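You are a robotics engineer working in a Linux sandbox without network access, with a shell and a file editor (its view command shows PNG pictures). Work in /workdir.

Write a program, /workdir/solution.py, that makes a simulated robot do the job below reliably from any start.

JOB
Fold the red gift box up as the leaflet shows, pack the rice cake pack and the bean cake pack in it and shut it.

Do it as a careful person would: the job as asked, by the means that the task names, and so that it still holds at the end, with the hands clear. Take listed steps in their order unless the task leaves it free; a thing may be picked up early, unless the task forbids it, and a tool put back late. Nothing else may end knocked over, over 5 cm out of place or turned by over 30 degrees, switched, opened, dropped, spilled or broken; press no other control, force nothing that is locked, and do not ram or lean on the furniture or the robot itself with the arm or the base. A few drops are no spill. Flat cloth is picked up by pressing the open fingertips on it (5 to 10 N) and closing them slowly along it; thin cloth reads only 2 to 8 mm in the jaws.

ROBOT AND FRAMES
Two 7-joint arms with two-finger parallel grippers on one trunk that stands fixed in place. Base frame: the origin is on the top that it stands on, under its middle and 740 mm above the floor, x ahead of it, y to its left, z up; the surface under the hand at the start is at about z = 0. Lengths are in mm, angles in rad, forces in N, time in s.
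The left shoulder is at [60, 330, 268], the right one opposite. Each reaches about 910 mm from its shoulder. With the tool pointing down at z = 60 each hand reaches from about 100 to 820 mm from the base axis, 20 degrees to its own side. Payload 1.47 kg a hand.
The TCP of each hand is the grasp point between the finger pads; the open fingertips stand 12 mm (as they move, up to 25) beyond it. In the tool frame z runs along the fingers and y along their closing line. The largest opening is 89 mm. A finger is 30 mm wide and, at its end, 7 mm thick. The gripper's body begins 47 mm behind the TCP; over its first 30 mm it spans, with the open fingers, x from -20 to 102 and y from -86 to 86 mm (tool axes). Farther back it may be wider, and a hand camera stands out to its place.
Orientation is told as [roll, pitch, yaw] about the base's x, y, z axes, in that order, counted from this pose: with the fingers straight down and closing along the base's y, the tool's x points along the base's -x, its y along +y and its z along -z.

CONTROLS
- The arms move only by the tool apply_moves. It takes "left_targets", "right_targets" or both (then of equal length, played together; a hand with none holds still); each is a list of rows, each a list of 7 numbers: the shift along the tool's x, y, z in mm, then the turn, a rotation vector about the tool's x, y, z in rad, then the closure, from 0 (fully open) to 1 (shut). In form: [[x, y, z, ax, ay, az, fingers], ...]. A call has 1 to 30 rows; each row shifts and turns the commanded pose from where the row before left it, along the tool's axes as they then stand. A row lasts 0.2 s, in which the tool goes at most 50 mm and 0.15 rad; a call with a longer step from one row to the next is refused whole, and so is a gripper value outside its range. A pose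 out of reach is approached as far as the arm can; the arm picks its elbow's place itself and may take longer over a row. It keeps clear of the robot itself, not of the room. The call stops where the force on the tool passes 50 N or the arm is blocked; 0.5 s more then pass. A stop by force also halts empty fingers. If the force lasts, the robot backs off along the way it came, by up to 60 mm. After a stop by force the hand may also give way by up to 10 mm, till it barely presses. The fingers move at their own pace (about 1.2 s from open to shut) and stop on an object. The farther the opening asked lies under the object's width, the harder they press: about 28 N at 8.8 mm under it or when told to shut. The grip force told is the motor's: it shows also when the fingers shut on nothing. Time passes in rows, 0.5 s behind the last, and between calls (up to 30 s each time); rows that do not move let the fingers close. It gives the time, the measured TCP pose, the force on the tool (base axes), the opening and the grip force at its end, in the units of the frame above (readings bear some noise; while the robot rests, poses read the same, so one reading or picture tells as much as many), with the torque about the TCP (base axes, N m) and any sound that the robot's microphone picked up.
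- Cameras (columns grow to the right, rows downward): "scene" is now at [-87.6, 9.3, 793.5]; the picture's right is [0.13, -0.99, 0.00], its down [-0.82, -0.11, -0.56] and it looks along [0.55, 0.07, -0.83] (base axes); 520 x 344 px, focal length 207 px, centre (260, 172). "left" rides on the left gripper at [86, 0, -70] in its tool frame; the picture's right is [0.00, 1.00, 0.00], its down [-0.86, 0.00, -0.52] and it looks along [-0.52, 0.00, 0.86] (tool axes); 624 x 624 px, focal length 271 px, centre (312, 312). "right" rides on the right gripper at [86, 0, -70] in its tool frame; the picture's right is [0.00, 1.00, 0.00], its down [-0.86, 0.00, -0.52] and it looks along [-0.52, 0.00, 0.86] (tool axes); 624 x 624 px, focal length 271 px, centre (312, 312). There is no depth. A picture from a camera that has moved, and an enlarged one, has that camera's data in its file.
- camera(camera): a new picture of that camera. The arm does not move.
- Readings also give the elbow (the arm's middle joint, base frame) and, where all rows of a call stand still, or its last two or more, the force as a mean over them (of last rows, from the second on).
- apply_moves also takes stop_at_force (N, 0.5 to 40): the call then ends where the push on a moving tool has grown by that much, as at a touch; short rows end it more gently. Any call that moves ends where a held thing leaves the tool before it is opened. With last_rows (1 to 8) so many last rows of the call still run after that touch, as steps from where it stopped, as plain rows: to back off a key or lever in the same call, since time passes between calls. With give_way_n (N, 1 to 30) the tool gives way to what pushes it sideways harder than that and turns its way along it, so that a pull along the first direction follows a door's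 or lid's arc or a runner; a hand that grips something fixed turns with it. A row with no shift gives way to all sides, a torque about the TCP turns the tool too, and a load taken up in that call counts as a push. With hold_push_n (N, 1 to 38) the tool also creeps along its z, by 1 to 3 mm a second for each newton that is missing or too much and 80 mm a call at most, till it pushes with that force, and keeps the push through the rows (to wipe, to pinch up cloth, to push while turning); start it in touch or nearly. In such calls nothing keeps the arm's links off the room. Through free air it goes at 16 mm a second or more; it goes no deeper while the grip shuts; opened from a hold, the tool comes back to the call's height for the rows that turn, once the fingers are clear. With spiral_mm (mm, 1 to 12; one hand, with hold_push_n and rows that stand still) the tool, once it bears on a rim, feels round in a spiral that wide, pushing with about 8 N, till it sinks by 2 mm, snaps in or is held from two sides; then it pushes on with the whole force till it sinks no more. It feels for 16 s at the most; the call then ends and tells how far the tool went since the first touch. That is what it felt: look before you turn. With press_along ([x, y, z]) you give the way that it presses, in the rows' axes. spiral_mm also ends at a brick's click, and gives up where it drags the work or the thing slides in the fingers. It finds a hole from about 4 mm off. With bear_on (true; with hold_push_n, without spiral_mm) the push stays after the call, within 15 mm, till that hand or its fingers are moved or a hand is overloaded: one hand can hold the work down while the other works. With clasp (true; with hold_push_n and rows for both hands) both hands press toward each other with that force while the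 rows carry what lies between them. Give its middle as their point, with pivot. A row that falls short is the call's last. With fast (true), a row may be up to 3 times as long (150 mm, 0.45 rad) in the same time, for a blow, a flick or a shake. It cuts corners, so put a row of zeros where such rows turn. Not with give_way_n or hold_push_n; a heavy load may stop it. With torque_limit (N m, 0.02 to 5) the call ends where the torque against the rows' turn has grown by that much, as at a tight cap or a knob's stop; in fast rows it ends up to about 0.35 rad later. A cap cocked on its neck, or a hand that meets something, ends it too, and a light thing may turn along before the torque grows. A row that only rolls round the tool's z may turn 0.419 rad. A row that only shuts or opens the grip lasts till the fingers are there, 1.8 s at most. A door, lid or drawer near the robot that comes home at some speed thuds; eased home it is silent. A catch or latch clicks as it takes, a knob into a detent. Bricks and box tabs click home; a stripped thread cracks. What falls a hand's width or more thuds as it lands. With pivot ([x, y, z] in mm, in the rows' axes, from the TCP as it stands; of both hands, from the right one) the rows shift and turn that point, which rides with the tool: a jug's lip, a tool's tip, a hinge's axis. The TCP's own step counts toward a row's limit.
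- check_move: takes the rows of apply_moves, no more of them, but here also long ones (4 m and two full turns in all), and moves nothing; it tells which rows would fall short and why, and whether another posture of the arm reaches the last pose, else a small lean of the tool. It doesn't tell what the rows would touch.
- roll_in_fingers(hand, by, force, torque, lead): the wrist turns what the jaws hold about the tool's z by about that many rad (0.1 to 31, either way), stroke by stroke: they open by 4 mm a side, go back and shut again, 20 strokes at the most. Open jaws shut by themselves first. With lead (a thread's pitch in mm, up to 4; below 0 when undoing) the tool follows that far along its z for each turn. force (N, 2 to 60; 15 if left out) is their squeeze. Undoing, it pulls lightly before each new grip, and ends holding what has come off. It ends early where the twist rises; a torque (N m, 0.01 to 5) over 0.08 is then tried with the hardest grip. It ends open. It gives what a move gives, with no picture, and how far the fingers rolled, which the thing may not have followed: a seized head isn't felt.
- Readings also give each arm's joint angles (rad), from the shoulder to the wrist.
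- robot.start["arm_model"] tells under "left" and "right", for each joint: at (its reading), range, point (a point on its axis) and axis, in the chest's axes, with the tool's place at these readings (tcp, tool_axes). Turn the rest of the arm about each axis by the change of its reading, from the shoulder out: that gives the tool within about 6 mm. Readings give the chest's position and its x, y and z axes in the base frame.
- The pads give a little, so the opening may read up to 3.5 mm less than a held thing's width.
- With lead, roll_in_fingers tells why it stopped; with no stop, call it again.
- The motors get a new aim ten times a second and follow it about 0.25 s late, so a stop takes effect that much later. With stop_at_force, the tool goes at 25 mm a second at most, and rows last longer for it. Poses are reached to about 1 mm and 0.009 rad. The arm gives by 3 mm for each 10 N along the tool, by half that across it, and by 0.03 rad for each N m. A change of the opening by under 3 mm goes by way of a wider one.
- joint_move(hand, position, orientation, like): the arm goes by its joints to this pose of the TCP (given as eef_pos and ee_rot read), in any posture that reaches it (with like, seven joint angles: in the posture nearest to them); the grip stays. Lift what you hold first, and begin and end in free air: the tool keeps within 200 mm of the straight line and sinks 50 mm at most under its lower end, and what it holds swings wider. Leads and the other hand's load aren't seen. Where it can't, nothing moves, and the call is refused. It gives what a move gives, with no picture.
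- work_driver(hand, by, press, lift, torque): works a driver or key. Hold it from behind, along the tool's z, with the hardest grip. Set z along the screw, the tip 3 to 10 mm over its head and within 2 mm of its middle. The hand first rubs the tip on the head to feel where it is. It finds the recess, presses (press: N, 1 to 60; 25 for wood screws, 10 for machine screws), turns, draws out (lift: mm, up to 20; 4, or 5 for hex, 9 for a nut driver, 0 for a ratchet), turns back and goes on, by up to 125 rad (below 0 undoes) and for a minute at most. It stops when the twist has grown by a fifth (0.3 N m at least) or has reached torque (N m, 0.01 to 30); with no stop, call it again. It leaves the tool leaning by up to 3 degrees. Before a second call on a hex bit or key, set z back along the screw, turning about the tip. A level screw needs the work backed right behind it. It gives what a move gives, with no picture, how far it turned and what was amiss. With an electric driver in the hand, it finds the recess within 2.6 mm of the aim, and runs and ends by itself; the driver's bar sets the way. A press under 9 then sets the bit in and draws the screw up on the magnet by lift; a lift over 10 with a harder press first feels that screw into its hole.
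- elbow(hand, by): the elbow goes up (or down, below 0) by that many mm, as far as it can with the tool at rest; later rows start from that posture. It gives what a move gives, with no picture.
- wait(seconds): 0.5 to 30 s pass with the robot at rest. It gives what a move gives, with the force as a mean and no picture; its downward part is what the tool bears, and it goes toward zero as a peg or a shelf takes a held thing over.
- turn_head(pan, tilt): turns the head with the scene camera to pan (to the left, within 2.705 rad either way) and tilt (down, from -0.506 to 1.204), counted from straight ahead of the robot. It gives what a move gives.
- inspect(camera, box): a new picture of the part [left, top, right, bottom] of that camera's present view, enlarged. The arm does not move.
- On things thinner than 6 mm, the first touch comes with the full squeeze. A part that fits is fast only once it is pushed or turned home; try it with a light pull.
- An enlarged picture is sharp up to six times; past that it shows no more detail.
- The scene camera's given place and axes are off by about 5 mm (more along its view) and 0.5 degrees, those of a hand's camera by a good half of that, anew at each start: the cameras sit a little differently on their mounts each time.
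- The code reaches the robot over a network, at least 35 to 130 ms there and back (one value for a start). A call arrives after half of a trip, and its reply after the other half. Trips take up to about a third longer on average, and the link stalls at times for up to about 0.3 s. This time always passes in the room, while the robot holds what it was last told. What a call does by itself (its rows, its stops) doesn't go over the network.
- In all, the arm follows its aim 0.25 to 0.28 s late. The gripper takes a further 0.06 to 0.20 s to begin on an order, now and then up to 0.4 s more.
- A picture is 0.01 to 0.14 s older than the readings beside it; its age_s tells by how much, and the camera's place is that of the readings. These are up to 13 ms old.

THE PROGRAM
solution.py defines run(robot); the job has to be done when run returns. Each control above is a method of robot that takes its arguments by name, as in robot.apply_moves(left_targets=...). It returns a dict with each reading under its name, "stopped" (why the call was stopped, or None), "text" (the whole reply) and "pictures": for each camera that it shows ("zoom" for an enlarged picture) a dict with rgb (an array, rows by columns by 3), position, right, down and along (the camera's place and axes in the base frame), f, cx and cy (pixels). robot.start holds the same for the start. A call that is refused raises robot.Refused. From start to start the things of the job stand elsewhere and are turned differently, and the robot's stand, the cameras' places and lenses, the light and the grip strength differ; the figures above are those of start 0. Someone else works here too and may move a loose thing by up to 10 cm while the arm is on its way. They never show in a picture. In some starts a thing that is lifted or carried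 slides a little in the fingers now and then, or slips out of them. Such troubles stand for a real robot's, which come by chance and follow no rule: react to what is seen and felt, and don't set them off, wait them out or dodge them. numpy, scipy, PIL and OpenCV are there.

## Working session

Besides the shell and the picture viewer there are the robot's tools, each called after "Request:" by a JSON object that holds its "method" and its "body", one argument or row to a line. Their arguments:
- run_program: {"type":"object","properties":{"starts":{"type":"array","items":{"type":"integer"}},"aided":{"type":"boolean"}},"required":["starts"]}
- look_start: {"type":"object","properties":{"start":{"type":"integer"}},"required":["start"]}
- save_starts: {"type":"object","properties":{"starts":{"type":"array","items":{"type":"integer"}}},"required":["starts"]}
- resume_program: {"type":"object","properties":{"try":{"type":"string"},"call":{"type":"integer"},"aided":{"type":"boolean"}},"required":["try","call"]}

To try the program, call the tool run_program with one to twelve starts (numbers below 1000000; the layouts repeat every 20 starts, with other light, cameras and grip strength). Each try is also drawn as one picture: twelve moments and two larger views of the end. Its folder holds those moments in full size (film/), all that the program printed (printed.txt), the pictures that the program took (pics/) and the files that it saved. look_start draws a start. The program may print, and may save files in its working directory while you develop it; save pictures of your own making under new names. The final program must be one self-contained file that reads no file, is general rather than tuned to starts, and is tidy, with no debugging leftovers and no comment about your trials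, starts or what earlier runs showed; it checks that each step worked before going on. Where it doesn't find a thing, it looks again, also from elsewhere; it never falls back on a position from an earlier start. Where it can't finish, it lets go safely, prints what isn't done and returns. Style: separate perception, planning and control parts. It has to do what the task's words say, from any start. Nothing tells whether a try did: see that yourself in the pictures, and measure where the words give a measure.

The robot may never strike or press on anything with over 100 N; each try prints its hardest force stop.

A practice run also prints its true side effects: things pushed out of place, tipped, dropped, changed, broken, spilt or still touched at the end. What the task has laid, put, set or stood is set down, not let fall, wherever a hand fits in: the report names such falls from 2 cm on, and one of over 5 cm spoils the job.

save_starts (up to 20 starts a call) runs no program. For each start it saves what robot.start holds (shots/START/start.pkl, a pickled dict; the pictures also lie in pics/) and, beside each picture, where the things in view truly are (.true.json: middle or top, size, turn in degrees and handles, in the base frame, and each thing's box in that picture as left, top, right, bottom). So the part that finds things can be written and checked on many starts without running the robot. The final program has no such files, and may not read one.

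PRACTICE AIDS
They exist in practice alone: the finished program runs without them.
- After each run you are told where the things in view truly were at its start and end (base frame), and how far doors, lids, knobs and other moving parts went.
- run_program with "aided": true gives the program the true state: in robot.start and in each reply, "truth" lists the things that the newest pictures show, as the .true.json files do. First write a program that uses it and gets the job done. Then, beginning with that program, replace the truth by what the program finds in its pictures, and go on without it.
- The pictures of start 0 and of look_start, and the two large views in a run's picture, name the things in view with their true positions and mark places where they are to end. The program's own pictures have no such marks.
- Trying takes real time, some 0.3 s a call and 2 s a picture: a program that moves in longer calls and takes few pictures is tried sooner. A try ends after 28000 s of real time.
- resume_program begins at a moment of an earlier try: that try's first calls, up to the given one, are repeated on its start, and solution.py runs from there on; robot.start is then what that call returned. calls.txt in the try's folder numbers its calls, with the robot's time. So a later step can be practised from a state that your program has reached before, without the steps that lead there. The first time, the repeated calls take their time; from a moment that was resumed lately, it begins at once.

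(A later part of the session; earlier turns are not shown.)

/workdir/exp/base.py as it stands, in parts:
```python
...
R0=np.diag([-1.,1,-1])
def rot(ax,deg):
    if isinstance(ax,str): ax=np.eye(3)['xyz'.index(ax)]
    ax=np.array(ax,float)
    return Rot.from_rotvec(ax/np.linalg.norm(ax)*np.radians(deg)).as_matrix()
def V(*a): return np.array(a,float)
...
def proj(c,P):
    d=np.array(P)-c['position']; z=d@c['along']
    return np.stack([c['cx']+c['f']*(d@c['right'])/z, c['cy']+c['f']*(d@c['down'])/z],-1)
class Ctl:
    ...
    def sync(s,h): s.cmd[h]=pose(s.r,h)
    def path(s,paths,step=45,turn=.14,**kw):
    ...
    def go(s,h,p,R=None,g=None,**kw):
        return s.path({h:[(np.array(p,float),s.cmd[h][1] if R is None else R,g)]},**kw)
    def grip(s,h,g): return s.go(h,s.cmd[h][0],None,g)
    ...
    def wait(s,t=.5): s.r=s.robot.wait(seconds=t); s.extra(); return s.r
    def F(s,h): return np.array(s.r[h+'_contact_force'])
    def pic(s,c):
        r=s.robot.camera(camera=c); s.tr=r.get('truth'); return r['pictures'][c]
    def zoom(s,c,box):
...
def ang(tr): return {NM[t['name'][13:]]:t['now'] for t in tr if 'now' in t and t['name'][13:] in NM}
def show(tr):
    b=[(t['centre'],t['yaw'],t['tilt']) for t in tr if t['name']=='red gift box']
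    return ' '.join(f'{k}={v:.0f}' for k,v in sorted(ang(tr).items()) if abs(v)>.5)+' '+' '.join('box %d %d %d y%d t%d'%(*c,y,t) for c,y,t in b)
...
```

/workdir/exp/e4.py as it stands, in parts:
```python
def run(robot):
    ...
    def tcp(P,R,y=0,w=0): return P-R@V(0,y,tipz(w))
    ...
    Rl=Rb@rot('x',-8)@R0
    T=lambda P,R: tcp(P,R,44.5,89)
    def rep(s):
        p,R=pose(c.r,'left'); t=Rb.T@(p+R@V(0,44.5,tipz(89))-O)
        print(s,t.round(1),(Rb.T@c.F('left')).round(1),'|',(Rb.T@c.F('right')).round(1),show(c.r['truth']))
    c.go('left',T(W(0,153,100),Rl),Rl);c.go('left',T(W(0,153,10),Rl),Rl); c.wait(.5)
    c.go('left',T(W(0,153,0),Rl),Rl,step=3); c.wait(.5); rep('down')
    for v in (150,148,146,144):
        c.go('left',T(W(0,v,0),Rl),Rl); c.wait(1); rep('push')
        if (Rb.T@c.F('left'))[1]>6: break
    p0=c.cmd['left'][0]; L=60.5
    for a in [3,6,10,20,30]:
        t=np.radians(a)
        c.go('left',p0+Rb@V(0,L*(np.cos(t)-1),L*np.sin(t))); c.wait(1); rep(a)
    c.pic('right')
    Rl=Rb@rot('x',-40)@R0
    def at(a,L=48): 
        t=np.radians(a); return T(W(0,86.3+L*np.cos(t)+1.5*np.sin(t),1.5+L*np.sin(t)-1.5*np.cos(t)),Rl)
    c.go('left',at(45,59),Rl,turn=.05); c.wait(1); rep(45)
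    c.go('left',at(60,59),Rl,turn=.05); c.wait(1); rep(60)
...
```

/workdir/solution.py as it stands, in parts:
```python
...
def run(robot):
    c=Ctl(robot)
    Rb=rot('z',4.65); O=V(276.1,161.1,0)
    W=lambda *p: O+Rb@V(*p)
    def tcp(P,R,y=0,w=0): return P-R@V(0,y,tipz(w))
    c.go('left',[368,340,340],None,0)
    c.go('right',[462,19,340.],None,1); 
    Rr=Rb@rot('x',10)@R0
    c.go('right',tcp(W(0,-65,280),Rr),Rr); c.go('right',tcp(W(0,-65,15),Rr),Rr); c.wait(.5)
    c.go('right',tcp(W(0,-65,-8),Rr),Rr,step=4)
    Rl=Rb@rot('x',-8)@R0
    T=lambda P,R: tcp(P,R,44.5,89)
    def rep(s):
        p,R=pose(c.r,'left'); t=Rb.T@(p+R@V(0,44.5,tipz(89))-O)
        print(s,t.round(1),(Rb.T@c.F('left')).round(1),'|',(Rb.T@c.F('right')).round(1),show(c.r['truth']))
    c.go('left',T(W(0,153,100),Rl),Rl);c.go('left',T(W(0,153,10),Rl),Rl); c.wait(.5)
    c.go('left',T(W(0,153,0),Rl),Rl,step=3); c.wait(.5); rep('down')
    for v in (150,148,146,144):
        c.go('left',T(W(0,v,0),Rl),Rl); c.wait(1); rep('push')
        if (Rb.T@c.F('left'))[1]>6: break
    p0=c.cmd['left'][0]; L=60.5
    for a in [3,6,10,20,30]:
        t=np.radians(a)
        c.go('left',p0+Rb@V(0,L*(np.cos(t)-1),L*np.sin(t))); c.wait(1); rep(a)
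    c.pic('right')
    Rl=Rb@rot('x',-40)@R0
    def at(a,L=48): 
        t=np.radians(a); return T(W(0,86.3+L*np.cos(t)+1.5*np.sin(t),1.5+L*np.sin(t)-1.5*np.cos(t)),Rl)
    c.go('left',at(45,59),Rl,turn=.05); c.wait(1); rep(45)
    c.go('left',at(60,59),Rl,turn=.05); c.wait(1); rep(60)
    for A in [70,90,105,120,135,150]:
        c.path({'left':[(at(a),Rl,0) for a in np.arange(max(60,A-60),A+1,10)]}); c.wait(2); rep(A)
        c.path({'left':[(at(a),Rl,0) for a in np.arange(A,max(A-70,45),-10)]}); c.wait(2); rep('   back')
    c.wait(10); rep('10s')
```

View /workdir/v/m.png

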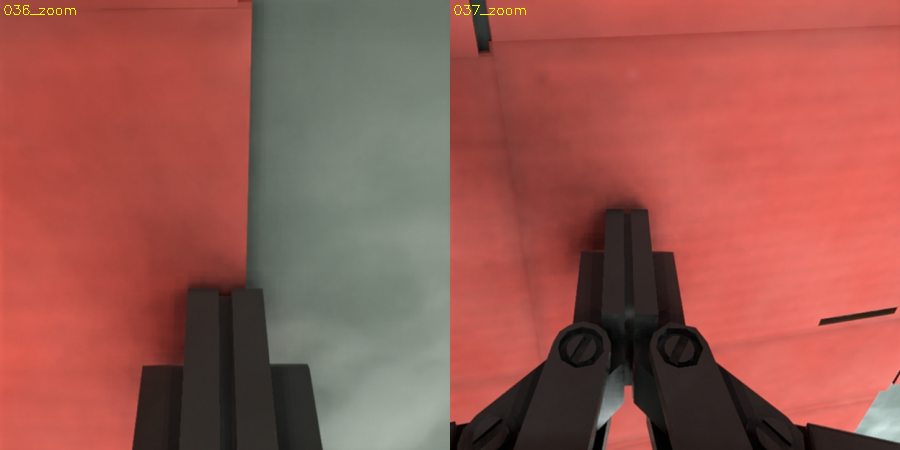

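Request:
{"method": "run_program", "body": {
  "starts": [0],
  "aided": true
}}

```text
start 0: the program ran to its end; ended at 108 s after 59 calls; force stops 0; side effects: gift is still touched; picture: runs/008_start0/film.png
truly, at the start (base frame, mm): red gift box middle [276.0, 161.0, 2.0], turned 95.0 degrees; rice cake pack middle [721.0, 221.0, 17.0], turned 136.0 degrees; red gift box inside top [275.0, 161.0, 3.0], turned 95.0 degrees; bean cake pack middle [652.0, 149.0, 17.0], turned 136.0 degrees; red gift box left front ear middle [376.0, 52.0, 2.0], turned to -0.0 degrees (shut 90.0, open 0.0); leaflet middle [275.0, -108.0, 133.0], turned -179.0 degrees; red gift box inner wall middle [438.0, 174.0, 2.0], turned to -0.0 degrees (shut 90.0, open 0.0); red gift box wall top middle [405.0, 171.0, 2.0], turned to -0.0 degrees (shut 90.0, open 0.0); red gift box front wall middle [371.0, 169.0, 2.0], turned to -0.0 degrees (shut 90.0, open 0.0); red gift box left side middle [286.0, 44.0, 2.0], turned to -0.0 degrees (shut 90.0, open 0.0); red gift box right front ear middle [357.0, 285.0, 2.0], turned to -0.0 degrees (shut 90.0, open 0.0); red gift box right side middle [267.0, 278.0, 2.0], turned to -0.0 degrees (shut 90.0, open 0.0); red gift box left back ear middle [196.0, 37.0, 2.0], turned to 0.0 degrees (shut 90.0, open 0.0); bamboo board middle [687.0, 185.0, 6.0], turned 136.0 degrees; red gift box right back ear middle [177.0, 270.0, 2.0], turned to 0.0 degrees (shut 90.0, open 0.0); red gift box back wall middle [182.0, 153.0, 2.0], turned to -0.0 degrees (shut 90.0, open 0.0)
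truly, at the end (base frame, mm): red gift box middle [278.0, 163.0, 2.0], turned 95.0 degrees; rice cake pack middle [721.0, 221.0, 17.0], turned 136.0 degrees; red gift box inside top [277.0, 163.0, 3.0], turned 95.0 degrees; bean cake pack middle [652.0, 149.0, 17.0], turned 136.0 degrees; red gift box left side middle [288.0, 46.0, 2.0], turned to 0.1 degrees (shut 90.0, open 0.0); red gift box right side middle [269.0, 279.0, 8.0], turned to 13.0 degrees (shut 90.0, open 0.0); red gift box left front ear middle [378.0, 54.0, 2.0], turned to 0.0 degrees (shut 90.0, open 0.0); red gift box left back ear middle [198.0, 39.0, 2.0], turned to 0.1 degrees (shut 90.0, open 0.0); red gift box front wall middle [373.0, 171.0, 2.0], turned to 0.0 degrees (shut 90.0, open 0.0); red gift box back wall middle [184.0, 155.0, 2.0], turned to 0.1 degrees (shut 90.0, open 0.0); red gift box right back ear middle [179.0, 271.0, 8.0], turned to 0.0 degrees (shut 90.0, open 0.0); red gift box right front ear middle [358.0, 286.0, 8.0], turned to -0.0 degrees (shut 90.0, open 0.0); red gift box wall top middle [407.0, 174.0, 2.0], turned to -0.0 degrees (shut 90.0, open 0.0); red gift box inner wall middle [440.0, 177.0, 2.0], turned to -0.0 degrees (shut 90.0, open 0.0); red gift box left lid wing middle [101.0, 44.0, 2.0], turned to 0.0 degrees (shut 90.0, open 0.0); red gift box lid middle [95.0, 147.0, 2.0], turned to -0.0 degrees (shut 90.0, open 0.0)
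truly, parts that move: red gift box left front ear turns from 90 (shut) to 0 (open) degrees: -0 at the start, -0 to -0 on the way, 0 at the end; red gift box inner wall turns from 90 (shut) to 0 (open) degrees: -0 at the start, -0 to -0 on the way, -0 at the end; red gift box wall top turns from 90 (shut) to 0 (open) degrees: -0 at the start, -0 to -0 on the way, -0 at the end; red gift box front wall turns from 90 (shut) to 0 (open) degrees: -0 at the start, -0 to -0 on the way, 0 at the end; red gift box left side turns from 90 (shut) to 0 (open) degrees: -0 at the start, -0 to 0.1 on the way, 0.1 at the end; red gift box right front ear turns from 90 (shut) to 0 (open) degrees: -0 at the start, -0 to -0 on the way, -0 at the end; red gift box right side turns from 90 (shut) to 0 (open) degrees: -0 at the start, -0 to 29.2 on the way, 13 at the end; red gift box left back ear turns from 90 (shut) to 0 (open) degrees: 0 at the start, 0 to 0.1 on the way, 0.1 at the end
down [  0.6 152.4   0.8] [0.6 0.2 1.6] | [-4.1 -4.2 21.4]  box 277 162 2 y95 t0
push [  0.6 150.4   0.9] [-0.2 -0.5  0.1] | [-4.1 -4.7 21.4]  box 277 162 2 y95 t0
push [  0.7 148.3   0.8] [-0.8  0.1  0.3] | [-4.6 -5.2 20.8]  box 277 162 2 y95 t0
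push [  0.8 148.    0.9] [0.7 4.4 1. ] | [-3.7 -4.8 20.8]  box 277 162 2 y95 t0
push [  1.1 147.8   0.9] [-1.1 10.   1.9] | [-3.4 -5.2 20.3]  box 278 162 2 y95 t0
3 [  1.3 147.6   2.9] [-1.2  9.9 -0.7] | [-3.6 -4.5 21. ] sR=2 box 278 162 2 y95 t0
6 [  1.4 147.1   6.3] [ 1.2  9.  -0.4] | [-3.4 -5.3 20.7] sR=5 box 278 162 2 y95 t0
10 [  1.3 146.6  10. ] [-1.1  9.6 -0.3] | [-3.9 -4.3 19.7] sR=9 box 278 162 2 y95 t0
20 [  1.2 143.7  20.8] [1.  9.6 0.7] | [-3.7 -5.2 20.5] sR=19 box 278 162 2 y95 t0
30 [  1.1 139.2  30.5] [1.  9.3 1.7] | [-3.4 -5.1 20.7] sR=29 box 278 162 2 y95 t0
45 [ -0.1 128.3  41.8] [ 0.   0.2 -0.5] | [-3.4 -5.7 20.4] sR=13 box 278 162 2 y95 t0
60 [ -0.4 116.7  51.5] [-0.1 -0.4 -0.4] | [-3.2 -5.1 20.5] sR=13 box 278 162 2 y95 t0
70 [ -0.8 103.9  45.8] [0.3 1.1 0. ] | [-2.7 -4.8 20.4] sR=13 box 278 162 2 y95 t0
   back [ -0.3 117.7  36.9] [ 0.5 -0.2 -0.3] | [-1.9 -3.9 20.2] sR=13 box 278 162 2 y95 t0
90 [-0.2 87.4 49.3] [-0.1  0.3  0.6] | [-3.2 -4.3 19.8] sR=13 box 278 162 2 y95 t0
   back [  0.3 118.1  37.4] [-0.5  0.2 -1.6] | [-3.  -4.  20.2] sR=13 box 278 162 2 y95 t0
105 [-1.2 79.2 48.8] [-0.3 -0.1  0.1] | [-2.  -4.3 20.1] sR=13 box 278 163 2 y95 t0
   back [ -0.3 115.1  39.4] [ 0.3 -1.   0.2] | [-2.2 -3.8 18.7] sR=13 box 278 163 2 y95 t0
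120 [-0.7 63.3 43.8] [ 0.2  0.9 -0.8] | [-2.5 -3.1 19.1] sR=13 box 278 163 2 y95 t0
   back [  0.6 111.1  41.8] [0.1 0.4 0.4] | [-2.3 -4.  20.4] sR=13 box 278 163 2 y95 t0
135 [-0.6 52.7 36.5] [ 0.1 -1.1 -0.9] | [-1.6 -3.1 18.9] sR=13 box 278 163 2 y95 t0
   back [-0.5 99.9 47.5] [ 0.1  0.5 -0.1] | [-2.1 -3.8 19.2] sR=13 box 278 163 2 y95 t0
150 [-0.8 45.7 26.8] [0.  0.  0.2] | [-2.7 -3.  18.5] sR=13 box 278 163 2 y95 t0
   back [ 0.  87.3 48.4] [-0.1 -0.5 -0.7] | [-1.4 -3.3 18.8] sR=13 box 278 163 2 y95 t0
10s [ 0.  87.3 48.4] [-0.3  0.5 -0.4] | [-1.7 -3.1 19.1] sR=13 box 278 163 2 y95 t0
```

```bash
cd /workdir; python3 - <<'E'
s=open('exp/e4.py').read()
i=s.index("    for a in [3,6,10,20,30]:")
s=s[:i]+'''
    for A in [30,45,60]:
        c.path({'left':[(p0+Rb@V(0,1,0)+Rb@V(0,L*(np.cos(t)-1),(L-1)*np.sin(t)),Rl,0) for t in np.radians(np.arange(0 if A==30 else A-10,A+1,5))]}); c.wait(1); rep(A)
    c.go('left',c.cmd['left'][0]+Rb@V(0,40,0),step=10); rep('rel'); c.wait(1); rep('rel');c.wait(10); rep('rel')
    Rl=Rb@rot('x',-40)@R0
    def at(a,L=48): 
        t=np.radians(a); return T(W(0,87.3+L*np.cos(t)+1.5*np.sin(t),1.5+L*np.sin(t)-1.5*np.cos(t)),Rl)
    c.go('left',T(W(0,165,25),Rl),Rl); c.go('left',at(30)); rep(30)
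    a0=30
    for A in [75,90,105,120,135,150]:
        c.path({'left':[(at(a),Rl,0) for a in np.arange(a0,A+1,5)]}); c.wait(5); rep(A)
        a0=A-45
        c.path({'left':[(at(a),Rl,0) for a in np.arange(A,a0-1,-5)]}); rep('   back'); c.wait(5); rep('   5s')
    c.wait(30); rep('30s');c.wait(30); rep('30s');c.wait(30); rep('30s')
'''
open('exp/e5.py','w').write(s)
E
cat exp/base.py exp/e5.py > solution.py
```

```text
(no output)
```

Request:
{"method": "run_program", "body": {
  "starts": [0],
  "aided": true
}}

```text
start 0: the program ran to its end; ended at 243 s after 55 calls; force stops 0; side effects: gift is still touched; gift right side is still touched; picture: runs/009_start0/film.png
truly, at the start (base frame, mm): red gift box middle [276.0, 161.0, 2.0], turned 95.0 degrees; rice cake pack middle [721.0, 221.0, 17.0], turned 136.0 degrees; red gift box inside top [275.0, 161.0, 3.0], turned 95.0 degrees; bean cake pack middle [652.0, 149.0, 17.0], turned 136.0 degrees; red gift box left front ear middle [376.0, 52.0, 2.0], turned to -0.0 degrees (shut 90.0, open 0.0); leaflet middle [275.0, -108.0, 133.0], turned -179.0 degrees; red gift box inner wall middle [438.0, 174.0, 2.0], turned to -0.0 degrees (shut 90.0, open 0.0); red gift box wall top middle [405.0, 171.0, 2.0], turned to -0.0 degrees (shut 90.0, open 0.0); red gift box front wall middle [371.0, 169.0, 2.0], turned to -0.0 degrees (shut 90.0, open 0.0); red gift box left side middle [286.0, 44.0, 2.0], turned to -0.0 degrees (shut 90.0, open 0.0); red gift box right front ear middle [357.0, 285.0, 2.0], turned to -0.0 degrees (shut 90.0, open 0.0); red gift box right side middle [267.0, 278.0, 2.0], turned to -0.0 degrees (shut 90.0, open 0.0); red gift box left back ear middle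 [196.0, 37.0, 2.0], turned to 0.0 degrees (shut 90.0, open 0.0); bamboo board middle [687.0, 185.0, 6.0], turned 136.0 degrees; red gift box right back ear middle [177.0, 270.0, 2.0], turned to 0.0 degrees (shut 90.0, open 0.0); red gift box back wall middle [182.0, 153.0, 2.0], turned to -0.0 degrees (shut 90.0, open 0.0)
truly, at the end (base frame, mm): red gift box middle [279.0, 164.0, 2.0], turned 95.0 degrees; rice cake pack middle [721.0, 221.0, 17.0], turned 136.0 degrees; red gift box inside top [277.0, 164.0, 3.0], turned 95.0 degrees; bean cake pack middle [652.0, 149.0, 17.0], turned 136.0 degrees; red gift box left side middle [288.0, 48.0, 2.0], turned to 0.2 degrees (shut 90.0, open 0.0); red gift box right side middle [272.0, 242.0, 31.0], turned to 107.3 degrees (shut 90.0, open 0.0); red gift box left front ear middle [378.0, 55.0, 2.0], turned to -0.0 degrees (shut 90.0, open 0.0); red gift box left back ear middle [198.0, 40.0, 2.0], turned to 0.1 degrees (shut 90.0, open 0.0); red gift box right back ear middle [183.0, 240.0, 32.0], turned to -11.0 degrees (shut 90.0, open 0.0); red gift box right front ear middle [361.0, 254.0, 32.0], turned to -11.0 degrees (shut 90.0, open 0.0); red gift box front wall middle [373.0, 172.0, 2.0], turned to 0.0 degrees (shut 90.0, open 0.0); red gift box back wall middle [184.0, 157.0, 2.0], turned to 0.1 degrees (shut 90.0, open 0.0); red gift box wall top middle [407.0, 175.0, 2.0], turned to -0.0 degrees (shut 90.0, open 0.0); red gift box inner wall middle [440.0, 178.0, 2.0], turned to -0.0 degrees (shut 90.0, open 0.0); red gift box left lid wing middle [101.0, 45.0, 2.0], turned to 0.1 degrees (shut 90.0, open 0.0); red gift box lid middle [95.0, 149.0, 2.0], turned to -0.1 degrees (shut 90.0, open 0.0)
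truly, parts that move: red gift box left front ear turns from 90 (shut) to 0 (open) degrees: -0 at the start, -0 to -0 on the way, -0 at the end; red gift box inner wall turns from 90 (shut) to 0 (open) degrees: -0 at the start, -0 to -0 on the way, -0 at the end; red gift box wall top turns from 90 (shut) to 0 (open) degrees: -0 at the start, -0 to -0 on the way, -0 at the end; red gift box front wall turns from 90 (shut) to 0 (open) degrees: -0 at the start, -0 to -0 on the way, 0 at the end; red gift box left side turns from 90 (shut) to 0 (open) degrees: -0 at the start, -0 to 0.2 on the way, 0.2 at the end; red gift box right front ear turns from 90 (shut) to 0 (open) degrees: -0 at the start, -25.8 to -0 on the way, -11 at the end; red gift box right side turns from 90 (shut) to 0 (open) degrees: -0 at the start, -0 to 145.8 on the way, 107.3 at the end; red gift box left back ear turns from 90 (shut) to 0 (open) degrees: 0 at the start, 0 to 0.1 on the way, 0.1 at the end
3.8 -5.9 22.4] sR=28 box 278 163 2 y95 t0
45 [  0.7 131.   42.7] [-0.1  7.   3.6] | [-3.3 -5.6 21.6] sR=43 box 278 163 2 y95 t0
60 [  0.7 117.   53.5] [-1.7  7.   8.4] | [-4.2 -6.9 21. ] sR=60 box 278 163 2 y95 t0
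rel [ -0.6 156.2  50.2] [ 0.1 -0.3  0.8] | [-3.2 -6.4 21.7] sR=29 box 278 163 2 y95 t0
rel [ -0.5 156.3  50.3] [-0.4 -1.1  1. ] | [-3.6 -5.3 22.2] sR=29 box 278 163 2 y95 t0
rel [ -0.5 156.3  50.3] [ 0.5 -0.2  0.1] | [-2.6 -4.7 21.6] sR=29 box 278 163 2 y95 t0
30 [ -1.6 129.5  22.6] [-0.1  1.2  0.2] | [-2.6 -4.4 21.5] sR=34 box 278 163 2 y95 t0
75 [ -0.6 101.1  46.4] [-0.   1.9 -0.2] | [-2.3 -4.3 20.4] sR=75 box 278 163 2 y95 t0
   back [ -0.2 128.8  23.4] [ 0.2  0.1 -0.6] | [-2.6 -4.6 21. ] sR=42 box 278 164 2 y95 t0
   5s [ -0.3 128.7  23.6] [ 0.1 -0.9 -0.1] | [-2.3 -4.2 21.9] sR=42 box 278 164 2 y95 t0
90 [-0.3 89.2 49.7] [ 0.5  2.3 -0.2] | [-2.7 -3.3 20.5] sR=90 box 278 164 2 y95 t0
   back [  0.6 122.1  33.6] [ 0.4 -0.4 -0.4] | [-2.5 -3.7 20.7] sR=51 box 278 164 2 y95 t0
   5s [  0.4 122.1  33.9] [0.6 0.9 0.8] | [-1.4 -3.9 21.1] sR=51 box 278 164 2 y95 t0
105 [ 0.4 77.4 48.1] [0.1 1.8 0. ] | [-1.5 -4.3 20.6] sR=105 box 278 164 2 y95 t0
   back [  0.6 112.5  41.5] [-0.1  0.3 -0.8] | [-2.1 -2.9 20.4] sR=61 box 278 164 2 y95 t0
   5s [  0.6 112.4  41.7] [ 0.7  0.1 -0.3] | [-2.  -3.5 21. ] sR=61 box 278 164 2 y95 t0
120 [-0.  64.8 43.7] [0.2 0.3 1. ] | [-1.3 -2.8 20. ] sR=121 box 278 164 2 y95 t0
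   back [  0.3 100.5  46.9] [-0.3 -0.3  0.4] | [-1.7 -2.7 20.9] sR=77 box 278 164 2 y95 t0
   5s [  0.4 100.7  46.9] [0.8 0.  0.2] | [-2.2 -3.2 21.9] sR=76 box 278 164 2 y95 t0
135 [-0.3 55.6 36.5] [0.2 1.7 2. ] | [-1.2 -2.8 19.8] beR=-2 feR=-2 sR=135 box 278 164 2 y95 t0
   back [ 0.8 88.7 49.1] [0.7 0.4 0.4] | [-0.6 -2.4 19.6] beR=-1 feR=-1 sR=92 box 278 164 2 y95 t0
   5s [ 0.7 88.6 49. ] [-0.1  1.6 -0.1] | [-2.2 -2.5 19.3] beR=-1 feR=-1 sR=92 box 278 164 2 y95 t0
150 [ 0.1 50.3 28.3] [1.4 8.  5.8] | [-2.2 -2.4 19.8] beR=-26 feR=-26 sR=146 box 279 164 2 y95 t0
   back [-0.2 75.6 48.7] [-0.  -0.2 -0.1] | [-1.6 -3.  19.7] beR=-11 feR=-11 sR=107 box 279 164 2 y95 t0
   5s [-0.1 75.7 48.6] [0.8 0.7 0.9] | [-2.1 -2.4 19. ] beR=-11 feR=-11 sR=107 box 279 164 2 y95 t0
30s [-0.  75.7 48.6] [0.7 0.8 1.1] | [-1.7 -3.3 19.3] beR=-11 feR=-11 sR=107 box 279 164 2 y95 t0
30s [-0.  75.7 48.6] [0.2 1.  0.5] | [-0.4 -2.4 19. ] beR=-11 feR=-11 sR=107 box 279 164 2 y95 t0
30s [-0.  75.7 48.6] [0.6 1.6 0.5] | [-0.3 -2.8 18.4] beR=-11 feR=-11 sR=107 box 279 164 2 y95 t0
```

```bash
cd /workdir
python3 - <<'E'
s=open('exp/e5.py').read()
i=s.index("    a0=30\n")
s=s[:i].replace("c.wait(1); rep('rel');c.wait(10); rep('rel')","").replace("c.wait(1); rep(A)","").replace("c.wait(1); rep('push')","")+'''
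    a0=30
    def rp(s): print(s,(Rb.T@c.F('left')).round(1),show(c.r['truth'])[:-22])
    def seq(a,b): return [(at(x),Rl,0) for x in np.linspace(a,b,int(abs(a-b)/12)+2)]
    c.path({'left':seq(30,90)+seq(90,30)}); rp('90 0s')
    c.path({'left':seq(30,90)+seq(90,30)+seq(30,90)+seq(90,30)}); rp('90 0s x2')
    for t in (2,8,20):
        c.path({'left':seq(30,90)}); c.wait(t); rp('   held'); c.path({'left':seq(90,30)}); rp(f'90 {t}')
    c.go('left',T(W(0,190,80),Rl),Rl); c.grip('left',1)
    def at(a,L=48): 
        t=np.radians(a); return tcp(W(0,88+L*np.cos(t)+8.5*np.sin(t),1.5+L*np.sin(t)-8.5*np.cos(t)),Rl)+Rl[:,2]*5
    def seq(a,b): return [(at(x),Rl,1) for x in np.linspace(a,b,int(abs(a-b)/12)+2)]
    c.go('left',at(30,80)); c.go('left',at(40))
    for A,t in ((130,.5),(130,8),(155,.5),(178,.5),(178,8)):
        c.path({'left':seq(40,A)}); c.wait(t); rp('   held'); c.path({'left':seq(A,40)}); rp(f'{A} {t}')
    c.wait(20); rp('20s')
    c.path({'left':seq(40,130)}); c.wait(8); rp('   held'); c.path({'left':seq(130,40)}); rp('130 again')
'''
open('exp/e6.py','w').write(s)
E
cat exp/base.py exp/e6.py > solution.py
```

```text
(no output)
```

Request:
{"method": "run_program", "body": {
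  "starts": [0],
  "aided": true
}}

```text
start 0: the program ran to its end; ended at 168 s after 54 calls; force stops 0; side effects: gift is still touched; picture: runs/010_start0/film.png
truly, at the start (base frame, mm): red gift box middle [276.0, 161.0, 2.0], turned 95.0 degrees; rice cake pack middle [721.0, 221.0, 17.0], turned 136.0 degrees; red gift box inside top [275.0, 161.0, 3.0], turned 95.0 degrees; bean cake pack middle [652.0, 149.0, 17.0], turned 136.0 degrees; red gift box left front ear middle [376.0, 52.0, 2.0], turned to -0.0 degrees (shut 90.0, open 0.0); leaflet middle [275.0, -108.0, 133.0], turned -179.0 degrees; red gift box inner wall middle [438.0, 174.0, 2.0], turned to -0.0 degrees (shut 90.0, open 0.0); red gift box wall top middle [405.0, 171.0, 2.0], turned to -0.0 degrees (shut 90.0, open 0.0); red gift box front wall middle [371.0, 169.0, 2.0], turned to -0.0 degrees (shut 90.0, open 0.0); red gift box left side middle [286.0, 44.0, 2.0], turned to -0.0 degrees (shut 90.0, open 0.0); red gift box right front ear middle [357.0, 285.0, 2.0], turned to -0.0 degrees (shut 90.0, open 0.0); red gift box right side middle [267.0, 278.0, 2.0], turned to -0.0 degrees (shut 90.0, open 0.0); red gift box left back ear middle [196.0, 37.0, 2.0], turned to 0.0 degrees (shut 90.0, open 0.0); bamboo board middle [687.0, 185.0, 6.0], turned 136.0 degrees; red gift box right back ear middle [177.0, 270.0, 2.0], turned to 0.0 degrees (shut 90.0, open 0.0); red gift box back wall middle [182.0, 153.0, 2.0], turned to -0.0 degrees (shut 90.0, open 0.0)
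truly, at the end (base frame, mm): red gift box middle [278.0, 165.0, 2.0], turned 95.0 degrees; rice cake pack middle [721.0, 221.0, 17.0], turned 136.0 degrees; red gift box inside top [277.0, 165.0, 3.0], turned 95.0 degrees; bean cake pack middle [652.0, 149.0, 17.0], turned 136.0 degrees; red gift box right side middle [269.0, 282.0, 3.0], turned to 1.9 degrees (shut 90.0, open 0.0); red gift box left side middle [288.0, 48.0, 2.0], turned to 0.2 degrees (shut 90.0, open 0.0); red gift box right back ear middle [179.0, 274.0, 3.0], turned to 0.0 degrees (shut 90.0, open 0.0); red gift box right front ear middle [358.0, 289.0, 3.0], turned to -0.0 degrees (shut 90.0, open 0.0); red gift box left front ear middle [378.0, 56.0, 2.0], turned to -0.0 degrees (shut 90.0, open 0.0); red gift box left back ear middle [198.0, 41.0, 2.0], turned to 0.1 degrees (shut 90.0, open 0.0); red gift box front wall middle [373.0, 173.0, 2.0], turned to 0.0 degrees (shut 90.0, open 0.0); red gift box back wall middle [184.0, 157.0, 2.0], turned to 0.1 degrees (shut 90.0, open 0.0); red gift box wall top middle [406.0, 175.0, 2.0], turned to -0.0 degrees (shut 90.0, open 0.0); red gift box inner wall middle [440.0, 178.0, 2.0], turned to -0.0 degrees (shut 90.0, open 0.0); red gift box right lid wing middle [83.0, 253.0, 2.0], turned to -0.0 degrees (shut 90.0, open 0.0); red gift box left lid wing middle [100.0, 45.0, 2.0], turned to 0.0 degrees (shut 90.0, open 0.0)
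truly, parts that move: red gift box left front ear turns from 90 (shut) to 0 (open) degrees: -0 at the start, -0 to -0 on the way, -0 at the end; red gift box inner wall turns from 90 (shut) to 0 (open) degrees: -0 at the start, -0 to -0 on the way, -0 at the end; red gift box wall top turns from 90 (shut) to 0 (open) degrees: -0 at the start, -0 to -0 on the way, -0 at the end; red gift box front wall turns from 90 (shut) to 0 (open) degrees: -0 at the start, -0 to -0 on the way, 0 at the end; red gift box left side turns from 90 (shut) to 0 (open) degrees: -0 at the start, -0 to 0.2 on the way, 0.2 at the end; red gift box right front ear turns from 90 (shut) to 0 (open) degrees: -0 at the start, -0 to -0 on the way, -0 at the end; red gift box right side turns from 90 (shut) to 0 (open) degrees: -0 at the start, -0 to 1.9 on the way, 1.9 at the end; red gift box left back ear turns from 90 (shut) to 0 (open) degrees: 0 at the start, 0 to 0.1 on the way, 0.1 at the end
down [  0.1 152.8   0.9] [0.2 2.  2.4] | [-4.  -6.4 22.8]  box 277 163 2 y95 t0
rel [ -0.4 156.2  50.7] [ 0.3  0.3 -0.1] | [-3.5 -6.7 21.3] sR=2 box 277 163 2 y95 t0
30 [ -1.3 128.9  22. ] [ 0.1  0.4 -0.3] | [-3.5 -6.2 22.6] sR=2 box 278 163 2 y95 t0
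90 0s [-0.4  0.3 -0.8] sR=
90 0s x2 [-0.2  0.1 -0.4] sR=
   held [-0.5 -0.3  0.1] sR=
90 2 [-0.3  0.5  0.3] sR=
   held [0.4 0.5 0.8] sR=
90 8 [-0.2 -0.3  0.4] sR=
   held [-0.2 -0.3 -0.2] sR=
90 20 [-0.1  0.2 -0.9] sR=
   held [-0.9 -0.2  0. ] sR=
130 0.5 [ 0.8 -0.1 -0.5] sR=
   held [-0.   0.7  0.2] sR=
130 8 [-0.1  0.7 -0.2] sR=
   held [0.6 0.8 0.6] sR=
155 0.5 [ 1.7  0.3 -0.1] sR=
   held [ 0.5  0.3 -0.1] sR=
178 0.5 [0.2 0.9 0.5] sR=
   held [0.7 0.4 0.4] sR=
178 8 [0.  0.  0.6] sR=
20s [ 0.1 -0.   0.6] sR=
   held [ 0.3 -0.6 -0.1] sR=
130 again [-0.5 -0.2  0.3] sR=
```

```bash
cd /workdir; python3 - <<'E'
s=open('exp/e6.py').read()
s=s.replace("    c.go('right',tcp(W(0,-65,-8),Rr),Rr,step=4)\n","""    c.go('right',tcp(W(0,-65,5),Rr),Rr)
    c.path({'right':[(c.cmd['right'][0],Rr,1)]*3},hold_push_n=22,bear_on=True,press_along=list(Rr.T@V(0,0,-1))); print(c.r['time'],c.r['right_eef_pos'],c.F('right'))
""")
i=s.index("    for v in (150"); j=s.index("    c.go('left',c.cmd['left'][0]+Rb@V(0,40,0)")
s=s[:i]+'''
    p0=c.cmd['left'][0]; L=60.5
    c.path({'left':[(p0,Rl,0)]*3+[(p0+Rb@V(0,L*(np.cos(t)-1),L*np.sin(t)),Rl,0) for t in np.radians(np.arange(5,51,5))]},hold_push_n=8,press_along=list(Rl.T@Rb@V(0,-1,0))); rep(c.r['time'])
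    c.sync('left')
    if ang(c.r['truth'])['sR']<30: return
'''+s[j:]
s=s.replace("show(c.r['truth'])[:-22]","show(c.r['truth']).split('box')[0]").replace("rep('down')","rep(c.r['time'])").replace("at(30)); rep(30)","at(20)); rep(30)").replace("W(0,165,25)","W(0,165,15)")
open('exp/e6.py','w').write(s)
E
cat exp/base.py exp/e6.py > solution.py
```

```text
(no output)
```

Request:
{"method": "run_program", "body": {
  "starts": [0],
  "aided": true
}}

```text
start 0: the program ran to its end; ended at 19 s after 13 calls; force stops 0; side effects: gift is still touched; picture: runs/011_start0/film.png
truly, at the start (base frame, mm): red gift box middle [276.0, 161.0, 2.0], turned 95.0 degrees; rice cake pack middle [721.0, 221.0, 17.0], turned 136.0 degrees; red gift box inside top [275.0, 161.0, 3.0], turned 95.0 degrees; bean cake pack middle [652.0, 149.0, 17.0], turned 136.0 degrees; red gift box left front ear middle [376.0, 52.0, 2.0], turned to -0.0 degrees (shut 90.0, open 0.0); leaflet middle [275.0, -108.0, 133.0], turned -179.0 degrees; red gift box inner wall middle [438.0, 174.0, 2.0], turned to -0.0 degrees (shut 90.0, open 0.0); red gift box wall top middle [405.0, 171.0, 2.0], turned to -0.0 degrees (shut 90.0, open 0.0); red gift box front wall middle [371.0, 169.0, 2.0], turned to -0.0 degrees (shut 90.0, open 0.0); red gift box left side middle [286.0, 44.0, 2.0], turned to -0.0 degrees (shut 90.0, open 0.0); red gift box right front ear middle [357.0, 285.0, 2.0], turned to -0.0 degrees (shut 90.0, open 0.0); red gift box right side middle [267.0, 278.0, 2.0], turned to -0.0 degrees (shut 90.0, open 0.0); red gift box left back ear middle [196.0, 37.0, 2.0], turned to 0.0 degrees (shut 90.0, open 0.0); bamboo board middle [687.0, 185.0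, 6.0], turned 136.0 degrees; red gift box right back ear middle [177.0, 270.0, 2.0], turned to 0.0 degrees (shut 90.0, open 0.0); red gift box back wall middle [182.0, 153.0, 2.0], turned to -0.0 degrees (shut 90.0, open 0.0)
truly, at the end (base frame, mm): red gift box middle [277.0, 163.0, 2.0], turned 95.0 degrees; rice cake pack middle [721.0, 221.0, 17.0], turned 136.0 degrees; red gift box inside top [276.0, 163.0, 3.0], turned 95.0 degrees; bean cake pack middle [652.0, 149.0, 17.0], turned 136.0 degrees; red gift box left side middle [287.0, 46.0, 2.0], turned to 0.1 degrees (shut 90.0, open 0.0); red gift box right side middle [268.0, 279.0, 4.0], turned to 5.2 degrees (shut 90.0, open 0.0); red gift box left back ear middle [197.0, 39.0, 2.0], turned to 0.1 degrees (shut 90.0, open 0.0); red gift box left front ear middle [377.0, 54.0, 2.0], turned to 0.0 degrees (shut 90.0, open 0.0); red gift box right back ear middle [178.0, 272.0, 4.0], turned to 0.0 degrees (shut 90.0, open 0.0); red gift box right front ear middle [358.0, 287.0, 4.0], turned to -0.0 degrees (shut 90.0, open 0.0); red gift box back wall middle [183.0, 155.0, 2.0], turned to 0.1 degrees (shut 90.0, open 0.0); red gift box front wall middle [372.0, 170.0, 2.0], turned to 0.0 degrees (shut 90.0, open 0.0); red gift box wall top middle [406.0, 173.0, 2.0], turned to -0.0 degrees (shut 90.0, open 0.0); red gift box inner wall middle [439.0, 176.0, 2.0], turned to -0.0 degrees (shut 90.0, open 0.0); red gift box left lid wing middle [99.0, 44.0, 2.0], turned to 0.0 degrees (shut 90.0, open 0.0); red gift box right lid wing middle [82.0, 251.0, 2.0], turned to -0.0 degrees (shut 90.0, open 0.0)
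truly, parts that move: red gift box left front ear turns from 90 (shut) to 0 (open) degrees: -0 at the start, -0 to -0 on the way, 0 at the end; red gift box inner wall turns from 90 (shut) to 0 (open) degrees: -0 at the start, -0 to -0 on the way, -0 at the end; red gift box wall top turns from 90 (shut) to 0 (open) degrees: -0 at the start, -0 to -0 on the way, -0 at the end; red gift box front wall turns from 90 (shut) to 0 (open) degrees: -0 at the start, -0 to -0 on the way, 0 at the end; red gift box left side turns from 90 (shut) to 0 (open) degrees: -0 at the start, -0 to 0.1 on the way, 0.1 at the end; red gift box right front ear turns from 90 (shut) to 0 (open) degrees: -0 at the start, -0 to -0 on the way, -0 at the end; red gift box right side turns from 90 (shut) to 0 (open) degrees: -0 at the start, -0 to 5.2 on the way, 5.2 at the end; red gift box left back ear turns from 90 (shut) to 0 (open) degrees: 0 at the start, 0 to 0.1 on the way, 0.1 at the end
9.3 [282.2, 93.1, 26.8] [-3.8 -6.9 21.6]
15.8 [  0.4 152.5   1. ] [1.9 0.2 3.3] | [-4.4 -6.4 21.5]  box 277 163 2 y95 t0
19.0 [  0.3 121.4  46.1] [-0.1  0.1  0.6] | [-4.  -6.1 20.3] sR=5 box 277 163 2 y95 t0
```

```bash
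cd /workdir; python3 - <<'E'
s=open('exp/e6.py').read()
i=s.index("    p0=c.cmd['left'][0]; L=60.5"); j=s.index("    if ang(c.r")
s=s[:i]+'''
    for v in (147,145,143,141):
        c.go('left',T(W(0,v,0),Rl),Rl,step=3)
        if (Rb.T@c.F('left'))[1]>8: break
    rep('pre')
    p0=c.cmd['left'][0]; L=60.5
    c.path({'left':[(p0+Rb@V(0,L*(np.cos(t)-1),L*np.sin(t)),Rl,0) for t in np.radians([2,5,10,15,20,25,30,35,40,45,50])]}); rep(c.r['time'])
'''+s[j:]
open('exp/e6.py','w').write(s)
E
cat exp/base.py exp/e6.py > solution.py
```

```text
(no output)
```

Request:
{"method": "run_program", "body": {
  "starts": [0],
  "aided": true
}}

```text
start 0: the program ran to its end; ended at 166 s after 53 calls; force stops 0; side effects: gift is still touched; picture: runs/012_start0/film.png
truly, at the start (base frame, mm): red gift box middle [276.0, 161.0, 2.0], turned 95.0 degrees; rice cake pack middle [721.0, 221.0, 17.0], turned 136.0 degrees; red gift box inside top [275.0, 161.0, 3.0], turned 95.0 degrees; bean cake pack middle [652.0, 149.0, 17.0], turned 136.0 degrees; red gift box left front ear middle [376.0, 52.0, 2.0], turned to -0.0 degrees (shut 90.0, open 0.0); leaflet middle [275.0, -108.0, 133.0], turned -179.0 degrees; red gift box inner wall middle [438.0, 174.0, 2.0], turned to -0.0 degrees (shut 90.0, open 0.0); red gift box wall top middle [405.0, 171.0, 2.0], turned to -0.0 degrees (shut 90.0, open 0.0); red gift box front wall middle [371.0, 169.0, 2.0], turned to -0.0 degrees (shut 90.0, open 0.0); red gift box left side middle [286.0, 44.0, 2.0], turned to -0.0 degrees (shut 90.0, open 0.0); red gift box right front ear middle [357.0, 285.0, 2.0], turned to -0.0 degrees (shut 90.0, open 0.0); red gift box right side middle [267.0, 278.0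, 2.0], turned to -0.0 degrees (shut 90.0, open 0.0); red gift box left back ear middle [196.0, 37.0, 2.0], turned to 0.0 degrees (shut 90.0, open 0.0); bamboo board middle [687.0, 185.0, 6.0], turned 136.0 degrees; red gift box right back ear middle [177.0, 270.0, 2.0], turned to 0.0 degrees (shut 90.0, open 0.0); red gift box back wall middle [182.0, 153.0, 2.0], turned to -0.0 degrees (shut 90.0, open 0.0)
truly, at the end (base frame, mm): red gift box middle [280.0, 163.0, 2.0], turned 94.0 degrees; rice cake pack middle [721.0, 221.0, 17.0], turned 136.0 degrees; red gift box inside top [278.0, 162.0, 3.0], turned 94.0 degrees; bean cake pack middle [652.0, 149.0, 17.0], turned 136.0 degrees; red gift box left side middle [289.0, 46.0, 2.0], turned to 0.5 degrees (shut 90.0, open 0.0); red gift box right side middle [274.0, 245.0, 32.0], turned to 96.7 degrees (shut 90.0, open 0.0); red gift box right back ear middle [191.0, 260.0, 34.0], turned to -44.9 degrees (shut 90.0, open 0.0); red gift box right front ear middle [354.0, 272.0, 34.0], turned to -44.9 degrees (shut 90.0, open 0.0); red gift box left front ear middle [379.0, 53.0, 2.0], turned to 0.0 degrees (shut 90.0, open 0.0); red gift box left back ear middle [199.0, 39.0, 2.0], turned to 0.3 degrees (shut 90.0, open 0.0); red gift box front wall middle [375.0, 170.0, 2.0], turned to 0.3 degrees (shut 90.0, open 0.0); red gift box back wall middle [186.0, 155.0, 2.0], turned to 0.2 degrees (shut 90.0, open 0.0); red gift box wall top middle [408.0, 172.0, 2.0], turned to 0.0 degrees (shut 90.0, open 0.0); red gift box inner wall middle [442.0, 175.0, 2.0], turned to 0.0 degrees (shut 90.0, open 0.0); red gift box right lid wing middle [86.0, 252.0, 2.0], turned to -0.0 degrees (shut 90.0, open 0.0); red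 gift box left lid wing middle [101.0, 45.0, 2.0], turned to 0.1 degrees (shut 90.0, open 0.0)
truly, parts that move: red gift box left front ear turns from 90 (shut) to 0 (open) degrees: -0 at the start, -0 to -0 on the way, 0 at the end; red gift box inner wall turns from 90 (shut) to 0 (open) degrees: -0 at the start, -0 to -0 on the way, 0 at the end; red gift box wall top turns from 90 (shut) to 0 (open) degrees: -0 at the start, -0 to -0 on the way, 0 at the end; red gift box front wall turns from 90 (shut) to 0 (open) degrees: -0 at the start, -0 to 0.4 on the way, 0.3 at the end; red gift box left side turns from 90 (shut) to 0 (open) degrees: -0 at the start, -0 to 0.5 on the way, 0.5 at the end; red gift box right front ear turns from 90 (shut) to 0 (open) degrees: -0 at the start, -78.8 to -0 on the way, -44.9 at the end; red gift box right side turns from 90 (shut) to 0 (open) degrees: -0 at the start, -0 to 162.3 on the way, 96.7 at the end; red gift box left back ear turns from 90 (shut) to 0 (open) degrees: 0 at the start, 0 to 0.3 on the way, 0.3 at the end
9.2 [282.1, 93.0, 26.8] [-3.9 -7.1 21.9]
15.7 [  0.6 152.7   0.8] [ 1.2 -0.1  1.7] | [-4.4 -6.5 21.5]  box 277 163 2 y95 t0
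pre [  0.1 147.9   0.8] [-2.9 14.2  2.8] | [-3.9 -6.3 21. ]  box 277 163 2 y95 t0
21.1 [  0.9 124.5  48.5] [0.1 8.2 5.7] | [-3.8 -6.2 21. ] sR=51 box 278 162 2 y94 t0
rel [ -0.8 160.9  45.9] [ 0.5  0.4 -0.3] | [-3.  -6.2 21.6] sR=21 box 278 162 2 y94 t0
30 [  0.4 134.4  15.4] [-0.4  1.3 -0.1] | [-2.4 -6.6 21.7] sR=25 box 278 163 2 y94 t0
90 0s [-0.1  0.   0.4] sR=41 
90 0s x2 [-0.3  0.1  0.3] sR=44 
   held [1.8 2.3 1.2] sR=91 
90 2 [-1.   1.1  0.1] sR=50 
   held [0.7 1.2 0.3] sR=89 
90 8 [-0.1 -0.1 -0.3] sR=50 
   held [-0.1  2.4  0.4] sR=90 
90 20 [-0.3  0.8  0.1] sR=52 
   held [-0.5 -0.2  1.6] sR=128 
130 0.5 [-1.1 -0.6  0.7] sR=68 
   held [-0.3  1.1  0.8] sR=129 
130 8 [ 0.3 -0.  -0.5] sR=76 
   held [-0.9  8.5  8.9] beR=-35 feR=-35 sR=149 
155 0.5 [ 0.2  0.7 -0.4] beR=-14 feR=-14 sR=83 
   held [-6.  20.8 35.6] beR=-79 feR=-79 sR=162 
178 0.5 [ 1.1 -0.5  0. ] beR=-40 feR=-40 sR=91 
   held [-6.9 21.8 36.8] beR=-79 feR=-79 sR=162 
178 8 [-0.7  0.7 -0.1] beR=-45 feR=-45 sR=97 
20s [-0.1  0.   0.8] beR=-45 feR=-45 sR=97 
   held [0.  0.5 0.8] beR=-45 feR=-45 sR=129 
130 again [-0.7 -0.7  0.5] beR=-45 feR=-45 sR=97
```

```bash
cd /workdir
cat > /tmp/a.py <<'E'
exec(open('exp/base.py').read())
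import os
ims=[]
s=.29
X,Y=np.meshgrid(np.arange(1050,-100,-1/s),np.arange(650,-450,-1/s),indexing='ij')
P=np.stack([X,Y,0*X],-1)
for st in sorted(int(x) for x in os.listdir('shots')):
    d=pickle.load(open(f'shots/{st}/start.pkl','rb')); c=d['pictures']['scene']
    p=proj(c,P).astype(np.float32); im=cv2.remap(c['rgb'],p[...,0],p[...,1],cv2.INTER_CUBIC)
    for x in range(0,1001,200):
        for y in range(-400,601,200): cv2.circle(im,(int((650-y)*s),int((1050-x)*s)),2 if y else 3,(0,255,255),-1)
    cv2.putText(im,str(st),(5,25),0,.8,(255,255,0),2); ims.append(im)
ims.append(ims[0]*0)
cv2.imwrite('v/m.png',np.vstack([np.hstack(ims[i:i+5]) for i in range(0,20,5)])[:,:,::-1])
E
python3 /tmp/a.py
```

```text
(no output)
```

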